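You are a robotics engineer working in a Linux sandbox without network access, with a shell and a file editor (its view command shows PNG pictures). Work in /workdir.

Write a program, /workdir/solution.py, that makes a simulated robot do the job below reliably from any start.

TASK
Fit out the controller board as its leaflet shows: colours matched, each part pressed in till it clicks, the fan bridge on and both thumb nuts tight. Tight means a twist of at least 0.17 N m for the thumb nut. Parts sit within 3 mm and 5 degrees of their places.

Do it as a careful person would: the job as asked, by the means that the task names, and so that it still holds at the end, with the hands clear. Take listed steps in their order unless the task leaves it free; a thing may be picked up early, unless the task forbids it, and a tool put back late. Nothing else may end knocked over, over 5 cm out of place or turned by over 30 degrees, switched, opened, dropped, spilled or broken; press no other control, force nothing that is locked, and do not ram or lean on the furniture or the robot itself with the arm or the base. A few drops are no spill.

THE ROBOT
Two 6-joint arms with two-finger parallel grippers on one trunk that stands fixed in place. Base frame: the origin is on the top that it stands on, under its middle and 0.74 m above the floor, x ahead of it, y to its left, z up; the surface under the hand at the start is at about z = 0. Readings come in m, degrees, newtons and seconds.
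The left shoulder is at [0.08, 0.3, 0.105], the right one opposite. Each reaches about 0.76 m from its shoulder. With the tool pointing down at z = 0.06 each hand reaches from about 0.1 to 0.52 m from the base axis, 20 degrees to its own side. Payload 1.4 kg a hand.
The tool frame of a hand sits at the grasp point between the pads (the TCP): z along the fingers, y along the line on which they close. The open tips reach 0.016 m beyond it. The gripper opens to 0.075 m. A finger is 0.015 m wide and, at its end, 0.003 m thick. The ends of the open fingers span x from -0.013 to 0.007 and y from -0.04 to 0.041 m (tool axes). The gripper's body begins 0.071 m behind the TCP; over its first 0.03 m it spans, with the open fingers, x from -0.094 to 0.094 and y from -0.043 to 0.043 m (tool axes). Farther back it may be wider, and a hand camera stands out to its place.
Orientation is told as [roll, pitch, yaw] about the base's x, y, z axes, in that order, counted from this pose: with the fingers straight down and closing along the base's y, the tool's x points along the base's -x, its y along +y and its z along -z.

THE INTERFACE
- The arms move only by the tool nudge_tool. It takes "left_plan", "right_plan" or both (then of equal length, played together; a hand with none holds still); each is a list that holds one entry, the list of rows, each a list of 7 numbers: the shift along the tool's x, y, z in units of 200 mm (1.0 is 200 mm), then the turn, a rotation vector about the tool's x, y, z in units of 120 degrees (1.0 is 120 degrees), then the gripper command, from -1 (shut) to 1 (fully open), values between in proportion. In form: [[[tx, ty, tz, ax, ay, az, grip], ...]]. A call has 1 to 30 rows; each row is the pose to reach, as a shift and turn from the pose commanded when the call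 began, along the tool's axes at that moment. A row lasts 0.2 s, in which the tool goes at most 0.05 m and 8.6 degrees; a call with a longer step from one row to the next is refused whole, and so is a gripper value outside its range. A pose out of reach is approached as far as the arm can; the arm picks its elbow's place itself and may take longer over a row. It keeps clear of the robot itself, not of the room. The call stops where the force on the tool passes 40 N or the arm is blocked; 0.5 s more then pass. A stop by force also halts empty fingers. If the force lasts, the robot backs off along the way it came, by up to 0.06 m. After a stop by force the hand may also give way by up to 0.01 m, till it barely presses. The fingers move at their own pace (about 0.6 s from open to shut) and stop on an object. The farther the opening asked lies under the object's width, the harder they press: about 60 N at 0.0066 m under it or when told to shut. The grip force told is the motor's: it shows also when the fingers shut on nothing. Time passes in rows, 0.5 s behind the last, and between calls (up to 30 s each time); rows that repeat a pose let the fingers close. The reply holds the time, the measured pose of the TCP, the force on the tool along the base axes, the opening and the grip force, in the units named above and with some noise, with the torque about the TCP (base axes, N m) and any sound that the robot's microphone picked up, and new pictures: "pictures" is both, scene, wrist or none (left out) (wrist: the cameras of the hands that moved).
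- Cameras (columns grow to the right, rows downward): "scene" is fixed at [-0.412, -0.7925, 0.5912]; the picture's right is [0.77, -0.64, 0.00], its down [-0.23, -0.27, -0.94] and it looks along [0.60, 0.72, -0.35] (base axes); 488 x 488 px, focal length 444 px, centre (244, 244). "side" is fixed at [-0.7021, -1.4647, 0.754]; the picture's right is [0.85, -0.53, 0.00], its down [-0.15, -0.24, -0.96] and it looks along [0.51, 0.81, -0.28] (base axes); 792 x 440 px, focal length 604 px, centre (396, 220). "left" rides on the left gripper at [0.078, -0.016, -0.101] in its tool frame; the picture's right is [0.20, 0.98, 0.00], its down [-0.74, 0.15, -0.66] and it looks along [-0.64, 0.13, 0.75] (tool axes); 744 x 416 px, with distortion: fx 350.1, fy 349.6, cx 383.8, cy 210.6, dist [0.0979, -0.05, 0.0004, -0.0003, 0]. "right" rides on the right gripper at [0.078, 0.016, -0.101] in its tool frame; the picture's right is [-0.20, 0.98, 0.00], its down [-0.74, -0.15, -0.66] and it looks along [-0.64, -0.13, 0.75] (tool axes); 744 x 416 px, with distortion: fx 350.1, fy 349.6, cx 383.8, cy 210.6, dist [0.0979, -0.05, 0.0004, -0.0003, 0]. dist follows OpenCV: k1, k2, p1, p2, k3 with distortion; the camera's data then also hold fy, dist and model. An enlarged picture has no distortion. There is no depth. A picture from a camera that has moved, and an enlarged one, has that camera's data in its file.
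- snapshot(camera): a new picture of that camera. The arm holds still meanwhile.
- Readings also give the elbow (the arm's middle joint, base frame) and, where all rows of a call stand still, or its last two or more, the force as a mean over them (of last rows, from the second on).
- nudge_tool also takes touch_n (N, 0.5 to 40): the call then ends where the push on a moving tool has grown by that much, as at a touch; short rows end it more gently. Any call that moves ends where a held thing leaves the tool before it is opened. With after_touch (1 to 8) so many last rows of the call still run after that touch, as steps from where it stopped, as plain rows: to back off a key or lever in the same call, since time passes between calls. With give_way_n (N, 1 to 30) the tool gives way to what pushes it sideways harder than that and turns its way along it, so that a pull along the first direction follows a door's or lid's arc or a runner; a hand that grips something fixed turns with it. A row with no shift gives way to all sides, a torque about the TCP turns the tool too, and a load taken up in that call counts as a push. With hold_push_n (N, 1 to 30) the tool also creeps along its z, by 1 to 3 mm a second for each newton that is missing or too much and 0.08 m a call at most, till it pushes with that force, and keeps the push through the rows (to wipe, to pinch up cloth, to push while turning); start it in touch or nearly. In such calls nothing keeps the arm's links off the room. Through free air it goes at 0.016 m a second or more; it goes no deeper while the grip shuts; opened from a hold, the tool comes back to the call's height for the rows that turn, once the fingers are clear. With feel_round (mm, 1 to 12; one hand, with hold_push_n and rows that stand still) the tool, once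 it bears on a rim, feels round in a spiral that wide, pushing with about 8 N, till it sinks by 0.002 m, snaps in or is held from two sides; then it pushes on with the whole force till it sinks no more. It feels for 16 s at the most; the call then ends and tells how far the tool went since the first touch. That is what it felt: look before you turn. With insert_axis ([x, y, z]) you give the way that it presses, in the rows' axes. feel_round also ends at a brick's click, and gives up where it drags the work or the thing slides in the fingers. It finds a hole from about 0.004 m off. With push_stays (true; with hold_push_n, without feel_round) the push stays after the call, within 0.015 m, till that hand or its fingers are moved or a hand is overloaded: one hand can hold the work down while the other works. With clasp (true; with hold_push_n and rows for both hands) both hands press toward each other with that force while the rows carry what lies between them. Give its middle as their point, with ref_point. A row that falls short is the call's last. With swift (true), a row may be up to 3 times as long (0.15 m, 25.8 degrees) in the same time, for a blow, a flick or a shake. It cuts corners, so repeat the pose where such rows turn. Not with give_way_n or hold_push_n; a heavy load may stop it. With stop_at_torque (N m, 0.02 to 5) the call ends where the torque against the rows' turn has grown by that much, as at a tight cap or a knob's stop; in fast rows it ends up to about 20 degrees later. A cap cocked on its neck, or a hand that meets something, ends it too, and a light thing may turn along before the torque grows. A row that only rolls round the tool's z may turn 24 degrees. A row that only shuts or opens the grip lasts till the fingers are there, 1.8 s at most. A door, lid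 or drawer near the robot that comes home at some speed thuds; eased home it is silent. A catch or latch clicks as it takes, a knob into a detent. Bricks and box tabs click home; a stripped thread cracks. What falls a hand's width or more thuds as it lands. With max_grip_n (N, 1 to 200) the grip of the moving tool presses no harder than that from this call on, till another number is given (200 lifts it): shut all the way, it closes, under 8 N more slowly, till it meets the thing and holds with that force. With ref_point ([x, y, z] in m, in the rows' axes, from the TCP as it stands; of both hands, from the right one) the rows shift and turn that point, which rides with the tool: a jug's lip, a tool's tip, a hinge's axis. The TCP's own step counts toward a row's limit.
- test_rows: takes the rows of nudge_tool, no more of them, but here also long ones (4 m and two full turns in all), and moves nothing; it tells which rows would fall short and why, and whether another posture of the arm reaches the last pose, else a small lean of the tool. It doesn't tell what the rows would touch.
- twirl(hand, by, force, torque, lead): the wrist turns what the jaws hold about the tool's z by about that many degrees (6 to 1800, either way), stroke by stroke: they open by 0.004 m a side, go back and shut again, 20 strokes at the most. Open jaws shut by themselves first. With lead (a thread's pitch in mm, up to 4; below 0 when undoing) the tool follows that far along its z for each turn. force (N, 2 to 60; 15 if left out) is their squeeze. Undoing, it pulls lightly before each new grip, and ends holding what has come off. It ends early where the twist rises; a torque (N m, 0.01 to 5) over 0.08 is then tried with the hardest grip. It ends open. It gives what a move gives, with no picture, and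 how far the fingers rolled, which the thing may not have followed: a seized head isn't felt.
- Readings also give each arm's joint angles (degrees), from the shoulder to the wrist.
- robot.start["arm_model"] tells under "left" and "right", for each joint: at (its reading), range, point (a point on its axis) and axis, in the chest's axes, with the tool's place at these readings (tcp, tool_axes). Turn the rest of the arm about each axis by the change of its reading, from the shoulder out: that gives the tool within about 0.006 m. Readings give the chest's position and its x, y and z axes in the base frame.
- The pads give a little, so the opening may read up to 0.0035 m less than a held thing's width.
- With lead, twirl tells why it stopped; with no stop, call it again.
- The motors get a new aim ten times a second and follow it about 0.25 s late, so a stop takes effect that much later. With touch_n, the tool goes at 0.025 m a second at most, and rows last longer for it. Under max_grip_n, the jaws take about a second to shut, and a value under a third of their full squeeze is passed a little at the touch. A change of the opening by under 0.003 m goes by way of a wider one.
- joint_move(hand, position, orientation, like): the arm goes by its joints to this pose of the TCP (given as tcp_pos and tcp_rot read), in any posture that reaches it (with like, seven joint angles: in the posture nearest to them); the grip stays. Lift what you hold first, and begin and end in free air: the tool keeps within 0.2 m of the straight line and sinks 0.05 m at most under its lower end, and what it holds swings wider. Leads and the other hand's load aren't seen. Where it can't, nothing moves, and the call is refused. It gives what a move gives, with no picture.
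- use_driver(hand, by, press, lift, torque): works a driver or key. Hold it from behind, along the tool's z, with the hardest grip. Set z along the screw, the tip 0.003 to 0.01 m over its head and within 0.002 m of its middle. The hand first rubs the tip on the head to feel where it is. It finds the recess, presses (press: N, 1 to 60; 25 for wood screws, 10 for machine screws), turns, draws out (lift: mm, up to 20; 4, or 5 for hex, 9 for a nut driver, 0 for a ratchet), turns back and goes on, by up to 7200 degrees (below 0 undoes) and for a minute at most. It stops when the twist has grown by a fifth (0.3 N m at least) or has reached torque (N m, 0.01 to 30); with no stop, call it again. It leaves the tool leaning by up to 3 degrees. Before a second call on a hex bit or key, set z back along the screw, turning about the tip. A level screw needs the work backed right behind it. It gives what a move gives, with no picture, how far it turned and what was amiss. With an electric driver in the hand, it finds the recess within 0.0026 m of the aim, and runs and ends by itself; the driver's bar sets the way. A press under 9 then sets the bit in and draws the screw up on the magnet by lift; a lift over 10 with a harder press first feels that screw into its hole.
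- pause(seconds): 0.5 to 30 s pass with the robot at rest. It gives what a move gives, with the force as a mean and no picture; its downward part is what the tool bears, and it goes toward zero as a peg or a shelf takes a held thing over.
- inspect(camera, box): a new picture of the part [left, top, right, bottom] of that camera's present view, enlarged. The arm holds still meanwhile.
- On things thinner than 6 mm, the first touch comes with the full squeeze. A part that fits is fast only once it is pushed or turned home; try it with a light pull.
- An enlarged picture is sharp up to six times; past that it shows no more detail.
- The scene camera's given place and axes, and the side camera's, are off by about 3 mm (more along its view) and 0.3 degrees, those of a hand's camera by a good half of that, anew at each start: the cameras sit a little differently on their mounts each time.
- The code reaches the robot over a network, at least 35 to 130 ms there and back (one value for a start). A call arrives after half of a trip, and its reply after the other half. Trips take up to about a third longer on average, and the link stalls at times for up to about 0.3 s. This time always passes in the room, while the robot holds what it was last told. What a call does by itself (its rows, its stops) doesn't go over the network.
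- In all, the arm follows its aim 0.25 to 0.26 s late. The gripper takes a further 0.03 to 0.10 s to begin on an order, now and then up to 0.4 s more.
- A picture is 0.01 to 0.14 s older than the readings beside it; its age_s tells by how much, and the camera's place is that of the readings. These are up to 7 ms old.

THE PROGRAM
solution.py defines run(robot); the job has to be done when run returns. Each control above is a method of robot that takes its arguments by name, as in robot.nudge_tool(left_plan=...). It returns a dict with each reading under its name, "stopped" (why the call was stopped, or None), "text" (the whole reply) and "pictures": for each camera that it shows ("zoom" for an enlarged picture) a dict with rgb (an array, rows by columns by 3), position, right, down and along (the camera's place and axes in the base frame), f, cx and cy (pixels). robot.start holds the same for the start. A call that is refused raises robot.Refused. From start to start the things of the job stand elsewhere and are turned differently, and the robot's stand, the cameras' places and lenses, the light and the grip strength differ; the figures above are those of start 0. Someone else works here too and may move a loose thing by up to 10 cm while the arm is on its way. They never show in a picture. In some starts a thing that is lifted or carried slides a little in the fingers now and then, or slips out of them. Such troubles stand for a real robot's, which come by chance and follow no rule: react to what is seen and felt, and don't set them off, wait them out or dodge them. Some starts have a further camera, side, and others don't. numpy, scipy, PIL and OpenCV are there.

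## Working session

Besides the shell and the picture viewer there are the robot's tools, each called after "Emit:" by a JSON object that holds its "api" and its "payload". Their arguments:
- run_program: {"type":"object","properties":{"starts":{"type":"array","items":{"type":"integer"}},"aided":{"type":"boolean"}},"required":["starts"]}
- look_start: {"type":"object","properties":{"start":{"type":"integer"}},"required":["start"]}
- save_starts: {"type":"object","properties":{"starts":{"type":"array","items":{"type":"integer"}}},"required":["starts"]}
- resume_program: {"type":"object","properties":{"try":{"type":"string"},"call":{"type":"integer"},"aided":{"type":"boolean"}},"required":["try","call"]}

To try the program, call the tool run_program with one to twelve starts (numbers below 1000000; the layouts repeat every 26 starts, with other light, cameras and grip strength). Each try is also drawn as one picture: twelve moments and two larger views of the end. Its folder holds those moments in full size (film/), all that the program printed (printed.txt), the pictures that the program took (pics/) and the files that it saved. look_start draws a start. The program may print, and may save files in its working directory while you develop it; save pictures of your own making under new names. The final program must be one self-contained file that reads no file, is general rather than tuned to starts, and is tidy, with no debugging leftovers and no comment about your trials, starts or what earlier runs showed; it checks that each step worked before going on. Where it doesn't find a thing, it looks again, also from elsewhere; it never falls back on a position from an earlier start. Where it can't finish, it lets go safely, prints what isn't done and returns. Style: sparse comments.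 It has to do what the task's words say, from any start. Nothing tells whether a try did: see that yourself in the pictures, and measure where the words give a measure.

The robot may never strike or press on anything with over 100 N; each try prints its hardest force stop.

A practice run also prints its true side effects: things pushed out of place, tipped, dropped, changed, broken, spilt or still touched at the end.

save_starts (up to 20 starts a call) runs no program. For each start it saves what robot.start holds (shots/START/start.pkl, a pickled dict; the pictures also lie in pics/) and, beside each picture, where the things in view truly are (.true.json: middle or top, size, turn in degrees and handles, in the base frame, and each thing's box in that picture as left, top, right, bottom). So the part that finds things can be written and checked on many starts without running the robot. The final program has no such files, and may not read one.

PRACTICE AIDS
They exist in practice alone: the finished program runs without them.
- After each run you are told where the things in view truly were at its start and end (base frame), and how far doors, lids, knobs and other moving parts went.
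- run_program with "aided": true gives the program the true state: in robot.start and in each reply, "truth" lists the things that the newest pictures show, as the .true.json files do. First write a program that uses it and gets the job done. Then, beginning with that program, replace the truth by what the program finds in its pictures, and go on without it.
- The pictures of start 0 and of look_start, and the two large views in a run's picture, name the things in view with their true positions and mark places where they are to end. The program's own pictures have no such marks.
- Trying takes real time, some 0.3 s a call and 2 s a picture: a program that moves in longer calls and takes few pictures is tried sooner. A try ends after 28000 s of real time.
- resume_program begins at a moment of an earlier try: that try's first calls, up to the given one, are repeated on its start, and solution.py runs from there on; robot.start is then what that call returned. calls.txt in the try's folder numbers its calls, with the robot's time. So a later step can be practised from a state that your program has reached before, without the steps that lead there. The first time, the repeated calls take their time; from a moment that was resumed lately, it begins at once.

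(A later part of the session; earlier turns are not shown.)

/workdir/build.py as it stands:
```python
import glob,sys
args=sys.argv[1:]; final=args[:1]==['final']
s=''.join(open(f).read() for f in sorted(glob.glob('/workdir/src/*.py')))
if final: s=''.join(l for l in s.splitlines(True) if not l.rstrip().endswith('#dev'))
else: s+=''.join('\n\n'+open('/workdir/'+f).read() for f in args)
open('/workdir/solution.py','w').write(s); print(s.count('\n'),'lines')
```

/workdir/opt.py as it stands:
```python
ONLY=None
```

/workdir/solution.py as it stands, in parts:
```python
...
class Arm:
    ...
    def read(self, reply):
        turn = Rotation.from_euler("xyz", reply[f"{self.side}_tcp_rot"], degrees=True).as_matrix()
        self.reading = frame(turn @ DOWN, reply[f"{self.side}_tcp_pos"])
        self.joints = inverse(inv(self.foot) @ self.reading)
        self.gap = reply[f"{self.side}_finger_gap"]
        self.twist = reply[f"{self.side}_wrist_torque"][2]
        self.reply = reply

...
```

```bash
cd /workdir && cat src/k_job.py
```

```text
# ---------------------------------------------------------------- fitting the parts

HELD = (0.0012, 0.0005, 0.0012, 0.01, 0.035, 0.015)
SLID = (0.0012, 0.0005, 0.003, 0.01, 0.12, 0.015)
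SIGHT_BIAS = 0.0007
HOPS = np.array([[0, 0], [1.7, 0], [-1.7, 0], [0, 1.4], [0, -1.4]]) * MM
TIGHT = 0.31


class Hold:
    """A part in a hand, with its pose in the tool's frame."""

    def __init__(self, arm, part, grasp, pose):
        self.arm, self.part, self.grasp, self.pose, self.width = arm, part, grasp, pose, grasp.width

    @property
    def place(self):
        return self.arm.pose @ self.pose

    def kept(self):
        return self.arm.gap > self.width - 0.005

    def joints_for(self, place):
        return self.arm.joints_for(place @ inv(self.pose))


class Job(Bench):
    def __init__(self, robot):
        super().__init__(robot)
        self.hold = None

    def choose(self, part, seat):
        """The cheapest next move for the part that keeps the robot clear of itself."""
        ground = self.ground(part)
        for _ in range(3):
            for move in ground.plan(self.arms, part.kind, part.pose, self.board @ seat.pose, part.banned):
                arm, tools = move.arm, shifted(np.array([move.source, move.target]) @ move.grasp.tool, -0.003 * X)
                self.call_up(arm)
                arm.opening = move.grasp.opening
                ends = zip(arm.joints_for(shifted(tools, Z * HOVER)), arm.joints_for(tools))
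                if all(body_clearance(arm, joints[None], arm.opening) > ROOMY
                       or arm.allows(ground.route(arm, arm.joints, above, arm.opening) + [joints]) for above, joints in ends):
                    return move
                part.banned.add((arm, move.grasp.key))
                dev("  refused", arm.side, move.grasp.key, round(move.cost, 1))  #dev
        raise Failed("there is no way to grasp it")

    def approach(self, part, seat):
        """Hovers over the part until its place and the plan for it hold; gives the move."""
        present = part.merit > 0.6 and upright(part.pose) or self.examine(self.overlook(part.middle, (0.08, 0.13, 0.18)), part)
        for _ in range(4):
            if not present:
                self.search(part)
                raise Failed("it is not where it was")
            move = self.choose(part, seat)
            dev("plan", part.kind.name, move.arm.side, move.grasp.key, "final", move.final, "cost", round(move.cost, 1))  #dev
            arm, part.pose = move.arm, move.source
            with self.trying(part, move):
                self.travel(arm, self.above(part, move))
            present = self.examine(arm, part, follow=not upright(part.pose))
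            change = step_between(move.source, part.pose)
            near = np.linalg.norm(change[:3]) < 0.006 and np.linalg.norm(change[3:]) < 12 * DEG
            if present and near and self.ground(part).costs(arm, part.pose @ move.grasp.tool, arm.opening) < move.cost + 3:
                return move
        raise Failed("its place stays unclear")

    @staticmethod
    def above(part, move):
        tool = part.pose @ move.grasp.tool
        return move.arm.joints_for(shifted(tool, Z * headroom(part.kind, part.pose, tool)), 10 * DEG)

    @contextlib.contextmanager
    def trying(self, part, move):
        """Rules a grasp out if it goes wrong."""
        try:
            yield
        except (Failed, Halted):
            part.banned.add((move.arm, move.grasp.key))
            raise

    def pick(self, part, move):
        arm, grasp = move.arm, move.grasp
        tool, above = part.pose @ grasp.tool, self.above(part, move)
        with self.trying(part, move):
            miss = arm.home_in([above] + arm.line(arm.pose_at(above), shifted(tool, Z * 0.003)), arm.joints_for(tool))
            if np.linalg.norm((miss + 0.7 * MM * Z) * [0.85, 0.85, 1]) > 0.0037:
                raise Failed("the fingers met something")
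            arm.grip(0)
            dev("picked", miss / MM, "gap", arm.gap, "w", grasp.width)  #dev
            if not grasp.width - 0.004 < arm.gap < grasp.opening - SLACK + 0.002:
                raise Failed("the grasp missed")
        shift = (arm.pose[:3, 3] - tool[:3, 3]) @ tool[:3, :3] * [1, 0, 1]
        if grasp.key.skew and arm.gap + MM < (grasp.width + grasp.opening - SLACK) / 2:
            grasp = pinch_on(part.kind, *grasp.key._replace(skew=0)[1:])
        self.hold = Hold(arm, part, grasp, shifted(inv(grasp.tool), -shift))
        arm.play(arm.line(tool, shifted(tool, Z * HOVER)))

    def release(self):
        """Lets go where the hand is and draws it up."""
        arm, hold, self.hold = self.working, self.hold, None
        lift = headroom(hold.part.kind, hold.place, arm.pose) if hold else 1.5 * HOVER
        if arm.opening == 0:
            arm.play([arm.joints], pace=0.05)
            arm.grip(min(arm.gap + 0.008, WIDE_OPEN), max_grip_n=200)
        with contextlib.suppress(Halted):
            arm.play(arm.line(arm.pose, shifted(arm.pose, Z * lift)))

    def carry(self, place):
        hold = self.hold
        self.travel(hold.arm, hold.joints_for(place), hold)
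        if not hold.kept():
            raise Failed("it slipped out")

    def sight(self):
        """Corrects the held part's pose by a picture; gives the board's pose as that picture shows it."""
        hold = self.hold
        arm, kind = hold.arm, hold.part.kind
        middle = apply(hold.place, kind.shape.centre * [1, 1, 0.5])
        shot = arm.snapshot() if kind is BRIDGE else arm.zoom(middle, kind.shape.radius + 0.016)
        view, tool, gripper = shot.view(), shot.tool(), shot.gripper(hold.width)

        others, guess, pivot = gripper + self.bodies(hold.part), tool @ hold.pose, apply(tool, [0, 0, 0.01])
        axes = lever(guess[:3, 3] - pivot) @ np.kron(np.eye(2), tool[:3, :3])
        fit = Fit([view], kind.shape, guess, HELD, others, SPANS, axes)
        if fit.quality < 0.55:
            slides = [stepped(guess, axes @ [0, 0, slide * MM, 0, turn * DEG, 0]) for turn in (-14, 0, 14) for slide in (0, 4, 8)]
            rival = max((Fit([view], kind.shape, guess, SLID, others, SPANS, axes, start) for start in slides),
                        key=lambda fit: fit.quality)
            dev("  rival", round(fit.quality, 2), round(rival.quality, 2))  #dev
            fit = rival if rival.quality > 1.5 * fit.quality + 0.05 else fit
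        host = Fit([view], self.assembly, self.board, (0.003, 0.003, 0.0015, 0.004, 0.004, 0.01),
                   gripper + [(kind.shape, fit.pose)], SPANS)
        dev_sight(self, shot, view, tool, hold.pose, fit, host)  #dev
        hold.pose = inv(tool) @ fit.pose
        return shifted(host.pose, SIGHT_BIAS * unit(middle - view.pose[:3, 3])) if host.count > 40 else self.board

    def set_down(self, place):
        hold = self.hold
        plain = upright(hold.part.pose) and not hold.grasp.key.skew
        self.carry(shifted(place, Z * 0.008))
        if not hold.grasp.key.skew:
            self.sight()
        joints = hold.joints_for(place)
        hold.arm.play(hold.arm.settling(joints, 0.5) + [hold.arm.pushing(joints, -2 * Z)] * 2)
        hold.part.pose, hold.part.banned = place @ inv(hold.grasp.landing) @ hold.grasp.rest, set()
        hold.part.merit *= plain
        self.release()

    def put_back(self):
        """Sets the held part down on the nearest clear spot."""
        hold = self.hold
        ground, kind = self.ground(hold.part), hold.part.kind
        spots, detours = ground.clearings(kind, hold.place, hold.place, 24)
        places = spots @ hold.grasp.landing
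        costs = ground.landing_costs(hold.arm, kind, places, inv(hold.pose), hold.grasp.opening) + detours
        self.set_down(places.reshape(-1, 4, 4)[costs.argmin()] if np.isfinite(costs).any() else hold.part.pose)

    def enter(self, place, depth, attempt):
        """Lowers the held part into its place with a small circling; tells whether it clicked."""
        hold = self.hold
        swing = (2.0 if attempt else 1.5) * MM
        twist = 0.7 * MM * min(attempt, 2) / max(hold.part.kind.shape.radius, 0.04)
        heights = np.r_[np.linspace(depth + 1.5 * MM, depth - 2.5 * MM, 12), np.linspace(depth - 3.5 * MM, -2 * MM, 4)]
        shares = np.r_[np.ones(12), np.linspace(1, 0, 4)]
        steps = [np.array([share * swing * np.cos(2.4 * k), share * swing * np.sin(2.4 * k), height, 0, 0, share * twist * np.sin(k)])
                 for k, (height, share) in enumerate(zip(heights, shares))]
        text = hold.arm.play(hold.arm.settling(hold.joints_for(shifted(place, Z * (depth + 2.5 * MM))))[:-1]
                             + [hold.joints_for(stepped(place, step)) for step in steps])
        dev("entered", step_between(place, hold.place) / POSE_UNITS, hold.arm.reply[hold.arm.side + "_ft_force"], "snap" in text)  #dev
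        return "snap" in text

    def press(self, place, depth):
        """Pushes the held part down, harder and harder while it is in its socket; tells whether it clicked."""
        arm = self.hold.arm
        joints = arm.joints
        for force in (9, 19, 25, 32):
            try:
                text = arm.play([arm.pushing(joints, -Z * force)] * 2)
            except Halted:
                return "snap" in arm.reply["text"]
            dev("  press", force, step_between(place, self.hold.place)[:3] / MM, arm.reply[arm.side + "_ft_force"], [l for l in text.split("\n") if "heard" in l])  #dev
            if "snap" in text:
                return True
            off = (self.hold.place - place)[:3, 3]
            if force < 15 and np.linalg.norm(off[:2]) > 5 * MM or force > 15 and off[2] > depth - 1.5 * MM:
                break
        return False

    def lies_home(self, seat, turn):
        """Tells by a picture whether the held part is down all over."""
        arm = self.hold.arm
        arm.play([arm.pushing(arm.joints, -2 * Z)] * 2)
        place, corners = self.sight() @ seat.pose @ turn, seat.kind.shape.corners
        dev("  home", step_between(place, self.hold.place) / POSE_UNITS)  #dev
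        return np.abs(apply(self.hold.place, corners) - apply(place, corners)).max() < 0.0038

    def roll(self, tool, middle):
        """Joint angles along the free clockwise roll of the tool round the upright line through the middle."""
        hold = self.hold
        turns = np.array([frame(rot(Z * turn * DEG)) for turn in range(240, -241, -5)])
        tools = shifted(turns @ shifted(tool, -middle), middle)
        free = np.flatnonzero(self.ground(hold.part).costs(hold.arm, tools, hold.width + SLACK, 0.002) < 6)
        if not len(free):
            raise Failed("there is no room to turn it")
        runs = np.split(free, np.flatnonzero(np.diff(free) > 1) + 1)
        return list(hold.arm.joints_for(tools[min(runs, key=lambda run: np.abs(run - 48).min())]))

    def catch_thread(self):
        """Gives the held nut its first turn under a light push; tells by a light pull whether it holds."""
        arm = self.hold.arm
        arm.play([arm.pushing(arm.joints, -4 * Z)] * 2)
        stroke = [arm.joints] + [joints for joints in self.roll(arm.pose, self.hold.place[:3, 3]) if joints[5] > arm.joints[5]]
        arm.play([arm.pushing(joints, -3 * Z) for joints in stroke[:25]])
        low, joints = arm.pose[2, 3], arm.joints
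        arm.play([arm.pushing(joints, 5.5 * Z)] * 3)
        dev("  pull", len(stroke), (arm.pose[2, 3] - low) / MM)  #dev
        caught = arm.pose[2, 3] - low < 0.0033
        if caught:
            arm.play([joints])
        return caught

    def tighten(self):
        """Runs the nut down stroke by stroke, then twists it until the wrist feels it tight."""
        arm, width = self.hold.arm, self.hold.width
        middle = np.r_[self.hold.place[:2, 3], self.board[2, 3] + (STANDOFF + 2.4 + 6.5 + 16) * MM]
        tool = frame(rot(Z * (yaw_of(arm.pose) + np.pi)) @ DOWN, middle) @ frame(place=0.002 * X)
        stroke, idle, snug, firm = self.roll(tool, middle), [0.08], 0, 0
        for _ in range(830 // max(len(stroke) - 1, 6)):
            arm.play([arm.joints])
            arm.grip(width + 0.008)
            arm.home_in([joints for joints in stroke[:0:-3] if joints[5] < arm.joints[5]], stroke[0])
            arm.grip(0)
            if not self.hold.kept():
                raise Failed("the nut is gone")
            ahead = stroke[1:]
            while ahead:
                rows, ahead = (ahead[:1] * 3, ahead[1:]) if snug else (ahead[:24], ahead[24:])
                try:
                    arm.play(rows, **({} if snug else {"stop_at_torque": 0.22}))
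                except Halted:
                    snug = 8
                    dev("  stop", arm.reply["stopped"][:60], (arm.pose[:3, 3] - middle) / MM)  #dev
                    break
                dev("  twist", len(rows), arm.twist, np.median(idle), (arm.pose[:3, 3] - middle) / MM)  #dev
                twist = arm.twist - np.median(idle)
                firm = firm + 1 if twist > 0.7 * TIGHT else 0
                if twist > TIGHT or firm > 2:
                    return
                if twist > 0.1:
                    snug = 3
                else:
                    snug = max(snug - 1, 0)
                    idle.append(arm.twist)
        raise Failed("the nut does not get tight")

    def insert(self, seat, target):
        hold, turn = self.hold, inv(self.board @ seat.pose) @ target
        for attempt, hop in enumerate(HOPS):
            self.carry(shifted(target, Z * (seat.depth + (0.018 if seat.kind in HEAT_SINKS else 0.005))))
            across = unit(hold.arm.pose[:3, 1] * [1, 1, 0])
            place = shifted(self.sight() @ seat.pose @ turn, hop @ [cross(across, Z), across])
            clicked = self.enter(place, seat.depth, attempt)
            if seat.kind is NUT:
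                done = self.catch_thread()
            elif seat.kind is BRIDGE:
                done = self.lies_home(seat, turn)
            else:
                done = clicked or self.press(place, seat.depth)
            if not hold.kept():
                raise Failed("it slipped out")
            if done:
                break
            hold.arm.play(hold.arm.line(hold.arm.pose, shifted(hold.arm.pose, Z * (seat.depth + 0.004))))
        else:
            raise Failed("it does not go in")
        try:
            if seat.kind is NUT:
                self.tighten()
        finally:
            self.mark_fitted(hold.part, seat, turn)
            self.release()

    def recover(self):
        """Leaves the hand empty and clear, and finds a part that fell."""
        hold = self.hold
        for _ in range(2):
            if self.hold and self.hold.kept():
                with contextlib.suppress(Failed, Halted):
                    self.put_back()
        lost = self.hold and self.hold.part
        if lost:
            lost.pose, lost.merit = hold.place, 0
        if self.working and (lost or self.working.pose[2, 3] < 0.07):
            with contextlib.suppress(Halted):
                self.release()
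        if lost:
            self.search(lost)

    def fill(self, seat):
        """Gets a part into the seat; gives None, or why that did not work."""
        if seat.needs not in (None, *self.filled):
            return f"the {seat.needs.kind.name} is missing"
        sweeps, trouble = 0, "it was not found"
        for _ in range(10):
            loose = [part for part in self.parts if part.kind is seat.kind]
            try:
                if loose:
                    part = min(loose, key=lambda part: (len(part.banned), part.middle @ self.board[:3, 0]))
                    move = self.approach(part, seat)
                    self.pick(part, move)
                    if move.final:
                        return self.insert(seat, move.target)
                    self.set_down(move.target)
                elif sweeps < 2:
                    sweeps += 1
                    self.take_stock(self.sweep())
            except (Failed, Halted) as error:
                dev("TROUBLE", seat.kind.name, repr(error))  #dev
                trouble = str(error)
                self.recover()
                if seat in self.filled:
                    break
        return trouble


def run(robot):
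    job = Job(robot)
    try:
        job.prepare()
    except (Failed, Halted) as error:
        print(f"Nothing is fitted: {error}.")
        return
    troubles = {}
    for seat in 2 * PART_SEATS + 2 * TOP_SEATS:
        if seat not in job.filled:
            dev_checkpoint(job, SEATS.index(seat))  #dev
            troubles[seat] = job.fill(seat)
    for seat, trouble in troubles.items():
        if trouble:
            print(f"Not done: {seat.kind.name} ({trouble}).")
    with contextlib.suppress(Halted):
        job.park()
```

```bash
cd /workdir && python build.py final && python -c "import ast;ast.parse(open('solution.py').read())" && grep -n "dev" solution.py | head
```

```text
1933 lines
```

Emit:
{"api": "run_program", "payload": {"starts": [43,44,46,47,48,49]}}

```text
start 43: the program ran to its end; ended at 1494 s after 600 calls; force stops 0; side effects: none; picture: runs/030_start43/film.png
truly, at the start (base frame, m): fan bridge middle [0.44, -0.089, 0.007], turned -100.0 degrees; red driver module middle [0.122, 0.027, 0.011], turned -113.0 degrees; red heat sink middle [0.21, 0.216, 0.009], turned -50.0 degrees; blue driver module middle [0.376, 0.14, 0.011], turned 127.0 degrees; yellow driver module middle [0.275, 0.059, 0.011], turned 16.0 degrees; yellow heat sink middle [0.316, 0.091, 0.009], turned -166.0 degrees; purple driver module middle [0.151, -0.09, 0.011], turned -173.0 degrees; purple heat sink middle [0.078, -0.031, 0.009], turned -178.0 degrees; terminal block middle [0.183, 0.012, 0.011], turned -44.0 degrees; terminal block middle [0.203, -0.302, 0.011], turned -63.0 degrees; terminal block middle [0.511, -0.2, 0.011], turned 63.0 degrees; terminal block middle [0.305, -0.403, 0.011], turned -51.0 degrees; processor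 module middle [0.444, 0.08, 0.01], turned -88.0 degrees; relay middle [0.567, -0.337, 0.016], turned 130.0 degrees; red fuse middle [0.155, -0.191, 0.015], turned 2.0 degrees; blue fuse middle [0.48, -0.283, 0.015], turned 50.0 degrees
truly, at the end (base frame, m): fan bridge middle [0.366, -0.1, 0.057], turned -90.0 degrees; red driver module middle [0.367, -0.031, 0.023], turned -90.0 degrees; blue driver module middle [0.367, -0.077, 0.023], turned -91.0 degrees; yellow driver module middle [0.367, -0.123, 0.023], turned -90.0 degrees; purple driver module middle [0.367, -0.169, 0.023], turned -89.0 degrees; purple heat sink middle [0.372, -0.169, 0.039], turned 90.0 degrees; terminal block middle [0.271, -0.031, 0.023], turned -90.0 degrees; terminal block middle [0.271, -0.123, 0.023], turned -90.0 degrees; terminal block middle [0.271, -0.077, 0.023], turned -90.0 degrees; terminal block middle [0.271, -0.169, 0.023], turned -89.0 degrees; processor module middle [0.315, -0.034, 0.022], turned -90.0 degrees; relay middle [0.315, -0.096, 0.028], turned -90.0 degrees; red fuse middle [0.315, -0.138, 0.026], turned 89.0 degrees; blue fuse middle [0.315, -0.166, 0.026], turned 90.0 degrees; yellow fuse middle [0.315, -0.194, 0.026], turned -90.0 degrees; thumb nut middle [0.367, 0.002, 0.06], turned -34.0 degrees

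start 44: the program ran to its end; ended at 1571 s after 623 calls; force stops 0; side effects: none; picture: runs/030_start44/film.png
truly, at the start (base frame, m): fan bridge middle [0.179, 0.129, 0.007], turned 71.0 degrees; red driver module middle [0.535, 0.255, 0.011], turned 134.0 degrees; red heat sink middle [0.351, 0.267, 0.009], turned -102.0 degrees; blue driver module middle [0.378, 0.212, 0.011], turned 89.0 degrees; blue heat sink middle [0.42, 0.335, 0.009], turned 136.0 degrees; yellow driver module middle [0.494, 0.037, 0.011], turned 18.0 degrees; yellow heat sink middle [0.425, 0.015, 0.009], turned 159.0 degrees; purple driver module middle [0.489, -0.099, 0.011], turned -73.0 degrees; purple heat sink middle [0.304, 0.176, 0.009], turned 22.0 degrees; terminal block middle [0.124, -0.081, 0.011], turned -79.0 degrees; terminal block middle [0.385, -0.128, 0.011], turned 89.0 degrees; terminal block middle [0.123, -0.138, 0.011], turned 118.0 degrees; terminal block middle [0.192, -0.202, 0.011], turned -87.0 degrees; processor module middle [0.427, 0.072, 0.01], turned 98.0 degrees; relay middle [0.435, -0.138, 0.016], turned -84.0 degrees; red fuse middle [0.274, -0.171, 0.015], turned 13.0 degrees
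truly, at the end (base frame, m): fan bridge middle [0.367, 0.0, 0.057], turned 90.0 degrees; red driver module middle [0.367, 0.069, 0.023], turned -90.0 degrees; blue driver module middle [0.367, 0.023, 0.023], turned -90.0 degrees; yellow driver module middle [0.367, -0.023, 0.023], turned -90.0 degrees; yellow heat sink middle [0.372, -0.023, 0.039], turned 90.0 degrees; purple driver module middle [0.367, -0.069, 0.024], turned -91.0 degrees; purple heat sink middle [0.372, -0.069, 0.04], turned -90.0 degrees; terminal block middle [0.271, 0.069, 0.023], turned -90.0 degrees; terminal block middle [0.271, 0.023, 0.023], turned -90.0 degrees; terminal block middle [0.271, -0.023, 0.023], turned -90.0 degrees; terminal block middle [0.271, -0.069, 0.023], turned -90.0 degrees; processor module middle [0.315, 0.066, 0.022], turned -90.0 degrees; relay middle [0.315, 0.004, 0.028], turned -90.0 degrees; red fuse middle [0.315, -0.038, 0.026], turned 90.0 degrees; blue fuse middle [0.315, -0.066, 0.026], turned -90.0 degrees; yellow fuse middle [0.315, -0.094, 0.026], turned 90.0 degrees

start 46: the program ran to its end; ended at 1737 s after 759 calls; force stops 0; side effects: none; picture: runs/030_start46/film.png
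truly, at the start (base frame, m): fan bridge middle [0.452, -0.053, 0.007], turned -92.0 degrees; red driver module middle [0.373, 0.189, 0.011], turned 79.0 degrees; blue driver module middle [0.23, -0.005, 0.011], turned -157.0 degrees; blue heat sink middle [0.348, 0.079, 0.009], turned -162.0 degrees; yellow driver module middle [0.511, 0.187, 0.011], turned -50.0 degrees; yellow heat sink middle [0.164, -0.036, 0.009], turned -86.0 degrees; purple driver module middle [0.09, 0.014, 0.011], turned 59.0 degrees; purple heat sink middle [0.232, 0.171, 0.009], turned -59.0 degrees; terminal block middle [0.333, -0.422, 0.011], turned 178.0 degrees; terminal block middle [0.471, -0.317, 0.011], turned -98.0 degrees; terminal block middle [0.183, -0.31, 0.011], turned -160.0 degrees; terminal block middle [0.503, -0.41, 0.011], turned 167.0 degrees; processor module middle [0.298, 0.12, 0.01], turned -59.0 degrees; relay middle [0.46, 0.203, 0.016], turned 115.0 degrees; red fuse middle [0.431, -0.342, 0.015], turned -56.0 degrees; blue fuse middle [0.2, -0.142, 0.015], turned -87.0 degrees
truly, at the end (base frame, m): fan bridge middle [0.367, -0.099, 0.057], turned -90.0 degrees; red driver module middle [0.367, -0.031, 0.023], turned -90.0 degrees; blue driver module middle [0.367, -0.077, 0.023], turned -90.0 degrees; blue heat sink middle [0.372, -0.077, 0.039], turned -89.0 degrees; yellow driver module middle [0.367, -0.123, 0.023], turned -90.0 degrees; yellow heat sink middle [0.372, -0.123, 0.039], turned -89.0 degrees; purple driver module middle [0.367, -0.169, 0.023], turned -89.0 degrees; purple heat sink middle [0.372, -0.169, 0.039], turned -89.0 degrees; terminal block middle [0.271, -0.169, 0.023], turned -89.0 degrees; terminal block middle [0.271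, -0.077, 0.023], turned -90.0 degrees; terminal block middle [0.271, -0.031, 0.023], turned -90.0 degrees; terminal block middle [0.271, -0.123, 0.023], turned -90.0 degrees; processor module middle [0.315, -0.034, 0.022], turned -90.0 degrees; relay middle [0.315, -0.096, 0.028], turned -89.0 degrees; red fuse middle [0.315, -0.138, 0.026], turned -90.0 degrees; blue fuse middle [0.315, -0.166, 0.026], turned -90.0 degrees

start 47: the program ran to its end; ended at 5869 s after 2680 calls; force stops 1, the hardest at 145 N; side effects: none; picture: runs/030_start47/film.png
truly, at the start (base frame, m): fan bridge middle [0.448, 0.2, 0.007], turned -90.0 degrees; red driver module middle [0.242, 0.356, 0.011], turned 93.0 degrees; red heat sink middle [0.493, 0.296, 0.009], turned -41.0 degrees; blue driver module middle [0.198, 0.099, 0.011], turned -97.0 degrees; yellow driver module middle [0.564, 0.475, 0.011], turned -122.0 degrees; yellow heat sink middle [0.511, 0.487, 0.009], turned -27.0 degrees; purple driver module middle [0.311, 0.359, 0.011], turned -72.0 degrees; purple heat sink middle [0.517, 0.26, 0.009], turned -91.0 degrees; terminal block middle [0.505, 0.115, 0.011], turned -22.0 degrees; terminal block middle [0.158, 0.278, 0.011], turned 80.0 degrees; terminal block middle [0.463, -0.013, 0.011], turned 167.0 degrees; processor module middle [0.437, 0.41, 0.01], turned 72.0 degrees; relay middle [0.507, 0.199, 0.016], turned -84.0 degrees; red fuse middle [0.548, -0.042, 0.015], turned -57.0 degrees; blue fuse middle [0.477, 0.026, 0.015], turned -113.0 degrees; yellow fuse middle [0.317, 0.02, 0.015], turned 68.0 degrees
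truly, at the end (base frame, m): fan bridge middle [0.367, 0.2, 0.057], turned -90.0 degrees; red driver module middle [0.367, 0.269, 0.023], turned -90.0 degrees; blue driver module middle [0.367, 0.223, 0.023], turned -90.0 degrees; yellow driver module middle [0.367, 0.177, 0.023], turned -90.0 degrees; purple driver module middle [0.367, 0.131, 0.023], turned -90.0 degrees; purple heat sink middle [0.372, 0.131, 0.039], turned -90.0 degrees; terminal block middle [0.271, 0.223, 0.023], turned -90.0 degrees; terminal block middle [0.271, 0.269, 0.023], turned -90.0 degrees; terminal block middle [0.271, 0.131, 0.023], turned -90.0 degrees; processor module middle [0.266, 0.391, 0.01], turned 0.0 degrees; relay middle [0.315, 0.204, 0.028], turned -90.0 degrees; red fuse middle [0.315, 0.162, 0.026], turned -91.0 degrees; blue fuse middle [0.315, 0.134, 0.026], turned -90.0 degrees; yellow fuse middle [0.315, 0.106, 0.026], turned 90.0 degrees; thumb nut middle [0.367, 0.302, 0.06], turned 70.0 degrees; thumb nut middle [0.367, 0.098, 0.06], turned 145.0 degrees
Not done: blue heat sink (it is not where it was).
Not done: processor module (it does not go in).

start 48: the program ran to its end; ended at 2435 s after 1067 calls; force stops 0; side effects: none; picture: runs/030_start48/film.png
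truly, at the start (base frame, m): fan bridge middle [0.448, 0.3, 0.007], turned -90.0 degrees; red heat sink middle [0.497, 0.32, 0.009], turned 3.0 degrees; blue driver module middle [0.213, 0.32, 0.011], turned -129.0 degrees; blue heat sink middle [0.4, 0.439, 0.009], turned -91.0 degrees; yellow driver module middle [0.322, 0.525, 0.011], turned 155.0 degrees; yellow heat sink middle [0.275, 0.444, 0.009], turned -53.0 degrees; purple driver module middle [0.177, 0.538, 0.011], turned -38.0 degrees; terminal block middle [0.515, 0.037, 0.011], turned 64.0 degrees; terminal block middle [0.505, 0.39, 0.011], turned 108.0 degrees; terminal block middle [0.439, 0.034, 0.011], turned -39.0 degrees; processor module middle [0.412, 0.504, 0.01], turned 116.0 degrees; relay middle [0.55, -0.01, 0.016], turned -164.0 degrees; red fuse middle [0.415, 0.111, 0.015], turned -144.0 degrees; blue fuse middle [0.332, 0.124, 0.015], turned 93.0 degrees; yellow fuse middle [0.137, 0.035, 0.015], turned -133.0 degrees; thumb nut middle [0.474, 0.144, 0.007], turned 122.0 degrees
truly, at the end (base frame, m): fan bridge middle [0.366, 0.3, 0.057], turned 90.0 degrees; red heat sink middle [0.372, 0.369, 0.039], turned 90.0 degrees; blue driver module middle [0.367, 0.323, 0.023], turned -90.0 degrees; yellow driver module middle [0.367, 0.277, 0.023], turned -90.0 degrees; yellow heat sink middle [0.372, 0.277, 0.039], turned -90.0 degrees; purple driver module middle [0.367, 0.231, 0.023], turned -90.0 degrees; terminal block middle [0.271, 0.323, 0.023], turned -90.0 degrees; terminal block middle [0.271, 0.277, 0.023], turned -90.0 degrees; terminal block middle [0.271, 0.369, 0.023], turned -90.0 degrees; terminal block middle [0.271, 0.231, 0.023], turned -90.0 degrees; processor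 module middle [0.315, 0.366, 0.022], turned -90.0 degrees; relay middle [0.55, -0.01, 0.016], turned -164.0 degrees; red fuse middle [0.315, 0.262, 0.026], turned -90.0 degrees; blue fuse middle [0.306, 0.129, 0.015], turned 76.0 degrees; yellow fuse middle [0.315, 0.206, 0.026], turned -90.0 degrees; thumb nut middle [0.367, 0.402, 0.06], turned -93.0 degrees
Not done: relay (it was not found).
Not done: blue fuse (it is not where it was).

start 49: the program ran to its end; ended at 1581 s after 644 calls; force stops 0; side effects: none; picture: runs/030_start49/film.png
truly, at the start (base frame, m): fan bridge middle [0.172, 0.142, 0.007], turned -160.0 degrees; red driver module middle [0.5, 0.013, 0.011], turned -40.0 degrees; red heat sink middle [0.354, 0.304, 0.009], turned -168.0 degrees; blue driver module middle [0.449, 0.182, 0.011], turned 134.0 degrees; blue heat sink middle [0.462, 0.118, 0.009], turned -67.0 degrees; yellow driver module middle [0.504, 0.211, 0.011], turned 42.0 degrees; yellow heat sink middle [0.158, -0.032, 0.009], turned 56.0 degrees; purple driver module middle [0.378, 0.244, 0.011], turned -158.0 degrees; purple heat sink middle [0.303, 0.31, 0.009], turned -150.0 degrees; terminal block middle [0.419, 0.084, 0.011], turned -28.0 degrees; terminal block middle [0.444, -0.094, 0.011], turned 127.0 degrees; terminal block middle [0.445, -0.25, 0.011], turned 133.0 degrees; terminal block middle [0.113, -0.106, 0.011], turned -54.0 degrees; processor module middle [0.371, 0.158, 0.01], turned 98.0 degrees; relay middle [0.515, -0.27, 0.016], turned -67.0 degrees; red fuse middle [0.248, -0.139, 0.015], turned 138.0 degrees
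truly, at the end (base frame, m): fan bridge middle [0.366, -0.001, 0.057], turned -90.0 degrees; red driver module middle [0.367, 0.069, 0.023], turned -90.0 degrees; red heat sink middle [0.372, 0.069, 0.039], turned 90.0 degrees; blue driver module middle [0.367, 0.023, 0.023], turned -90.0 degrees; blue heat sink middle [0.372, 0.023, 0.039], turned -90.0 degrees; yellow driver module middle [0.367, -0.023, 0.023], turned -90.0 degrees; yellow heat sink middle [0.372, -0.023, 0.039], turned 90.0 degrees; purple driver module middle [0.367, -0.069, 0.023], turned -91.0 degrees; purple heat sink middle [0.372, -0.069, 0.039], turned -90.0 degrees; terminal block middle [0.271, 0.069, 0.023], turned -90.0 degrees; terminal block middle [0.271, 0.023, 0.023], turned -90.0 degrees; terminal block middle [0.271, -0.069, 0.023], turned -90.0 degrees; terminal block middle [0.271, -0.023, 0.023], turned -90.0 degrees; processor module middle [0.315, 0.066, 0.022], turned -90.0 degrees; relay middle [0.315, 0.004, 0.028], turned -90.0 degrees; red fuse middle [0.315, -0.038, 0.026], turned 90.0 degrees
```

```bash
cd /workdir && ls runs/030_start47 runs/030_start47/film | head -40; grep -n -i "force\b\|stopped\|blocked" runs/030_start47/calls.txt | head -20; head -c 1500 runs/030_start47/calls.txt; ls runs/030_start47/pics | wc -l
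```

```text
runs/030_start47:
calls.txt
film
film.png
pics
printed.txt
solution.py

runs/030_start47/film:
00_0s.png
01_92s.png
02_235s.png
03_609s.png
04_1065s.png
05_1463s.png
06_1998s.png
07_2727s.png
08_3535s.png
09_4346s.png
10_5076s.png
11_5869s.png
1 0.8 s joint_move
2 2.4 s nudge_tool
3 3.3 s joint_move
4 4.9 s nudge_tool
5 7.9 s nudge_tool
6 8.9 s nudge_tool
7 9.0 s snapshot
8 10.8 s nudge_tool
9 10.9 s snapshot
10 12.7 s nudge_tool
11 12.8 s snapshot
12 14.4 s nudge_tool
13 14.5 s snapshot
14 18.4 s nudge_tool
15 22.2 s nudge_tool
16 23.2 s nudge_tool
17 23.3 s snapshot
18 24.9 s nudge_tool
19 25.0 s snapshot
20 26.6 s nudge_tool
21 26.7 s snapshot
22 28.3 s nudge_tool
23 28.4 s snapshot
24 32.0 s nudge_tool
25 32.9 s nudge_tool
26 35.9 s nudge_tool
27 36.8 s nudge_tool
28 36.9 s snapshot
29 38.7 s nudge_tool
30 38.8 s snapshot
31 40.6 s nudge_tool
32 40.7 s snapshot
33 42.3 s nudge_tool
34 42.4 s snapshot
35 46.2 s nudge_tool
36 50.0 s nudge_tool
37 51.0 s nudge_tool
38 51.1 s snapshot
39 52.7 s nudge_tool
40 52.8 s snapshot
41 54.4 s nudge_tool
42 54.5 s snapshot
43 56.1 s nudge_tool
44 56.2 s snapshot
45 59.8 s nudge_tool
46 60.6 s nudge_tool
47 62.3 s nudge_tool
48 62.4 s inspect
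49 64.2 s nudge_tool
50 64.3 s inspect
51 80.1 s nudge_tool
52 83.6 s nudge_tool
53 83.7 s snapshot
54 86.2 s nudge_tool
55 87.7 s nudge_tool
56 87.8 s snapshot
57 90.9 s nudge_tool
58 92.3 s nudge_tool
59 92.4 s snapshot
60 95.9 s nudge_tool
61 95.9 s snapshot
62 99.0 s nudge_tool
63 100.6 s nudge_tool
64 100.7 s snapshot
65 106.4 s nudge_tool
66 111.8 s nudge_tool
67 116.5 s nudge_tool
68 119.1 s nudge_tool
69 119.1 s snapshot
70 121.8 s nudge_tool
71 121.9 s snapshot
72 124.6 s nudge_tool
73 126.8 s nudge_tool
74 126.9 s snapshot
75 11016
```

View /workdir/runs/030_start47/film.png

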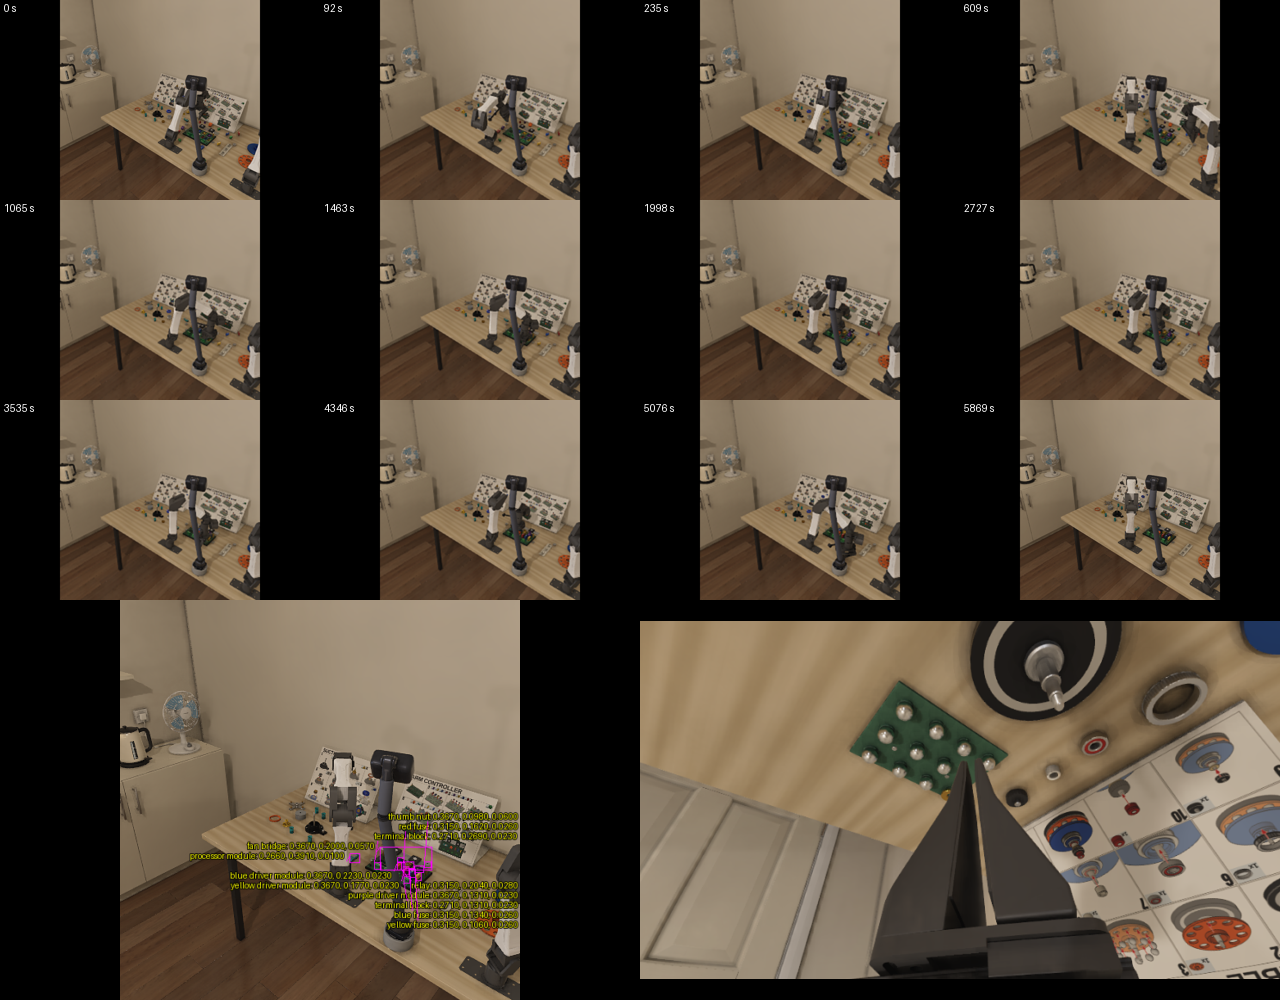

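View /workdir/runs/030_start48/film.png

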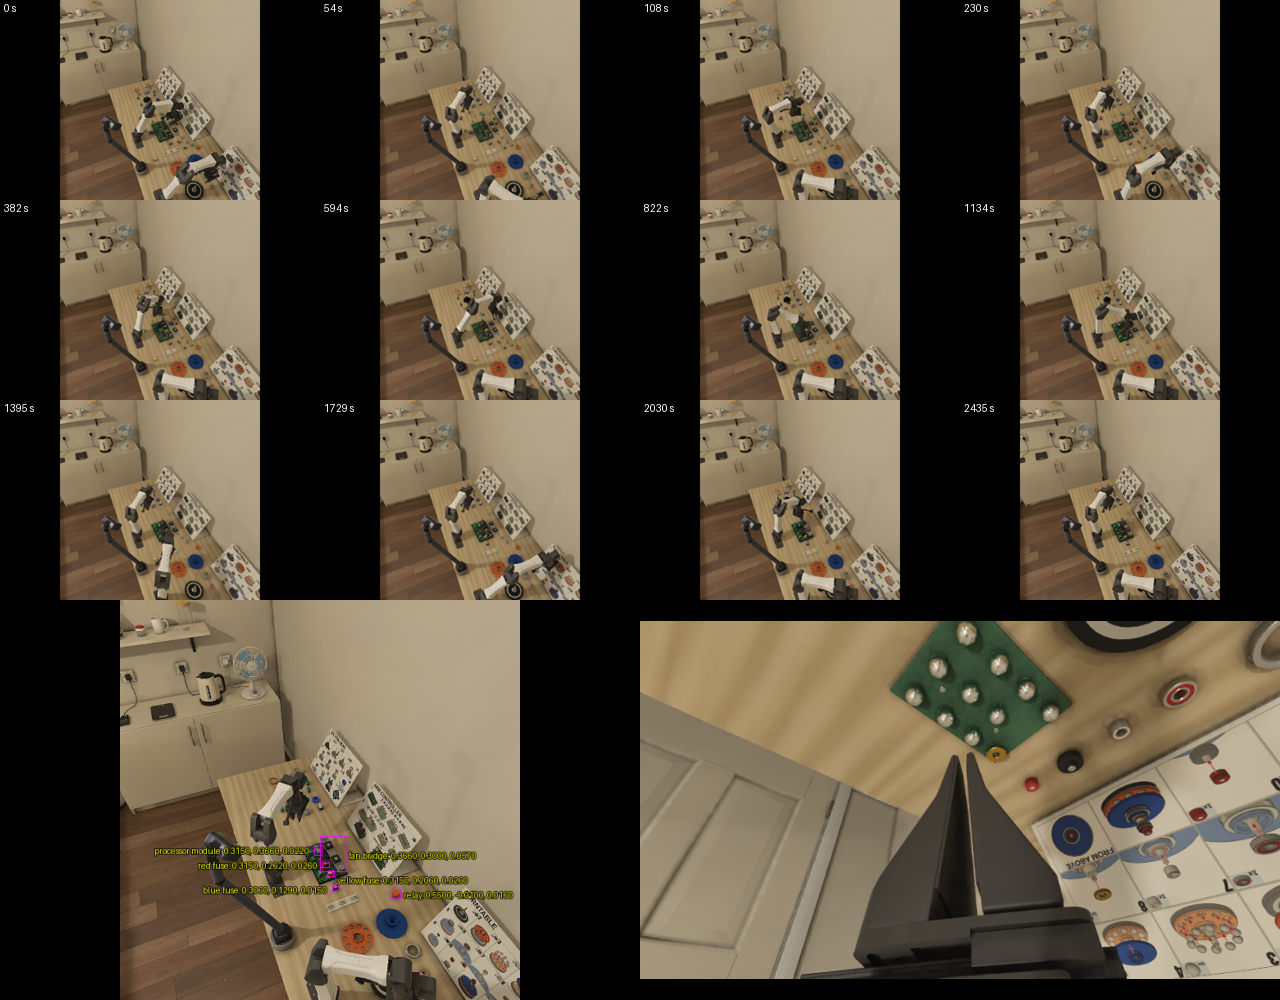

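```bash
cd /workdir && python build.py dev.py opt.py
```

```text
2029 lines
```

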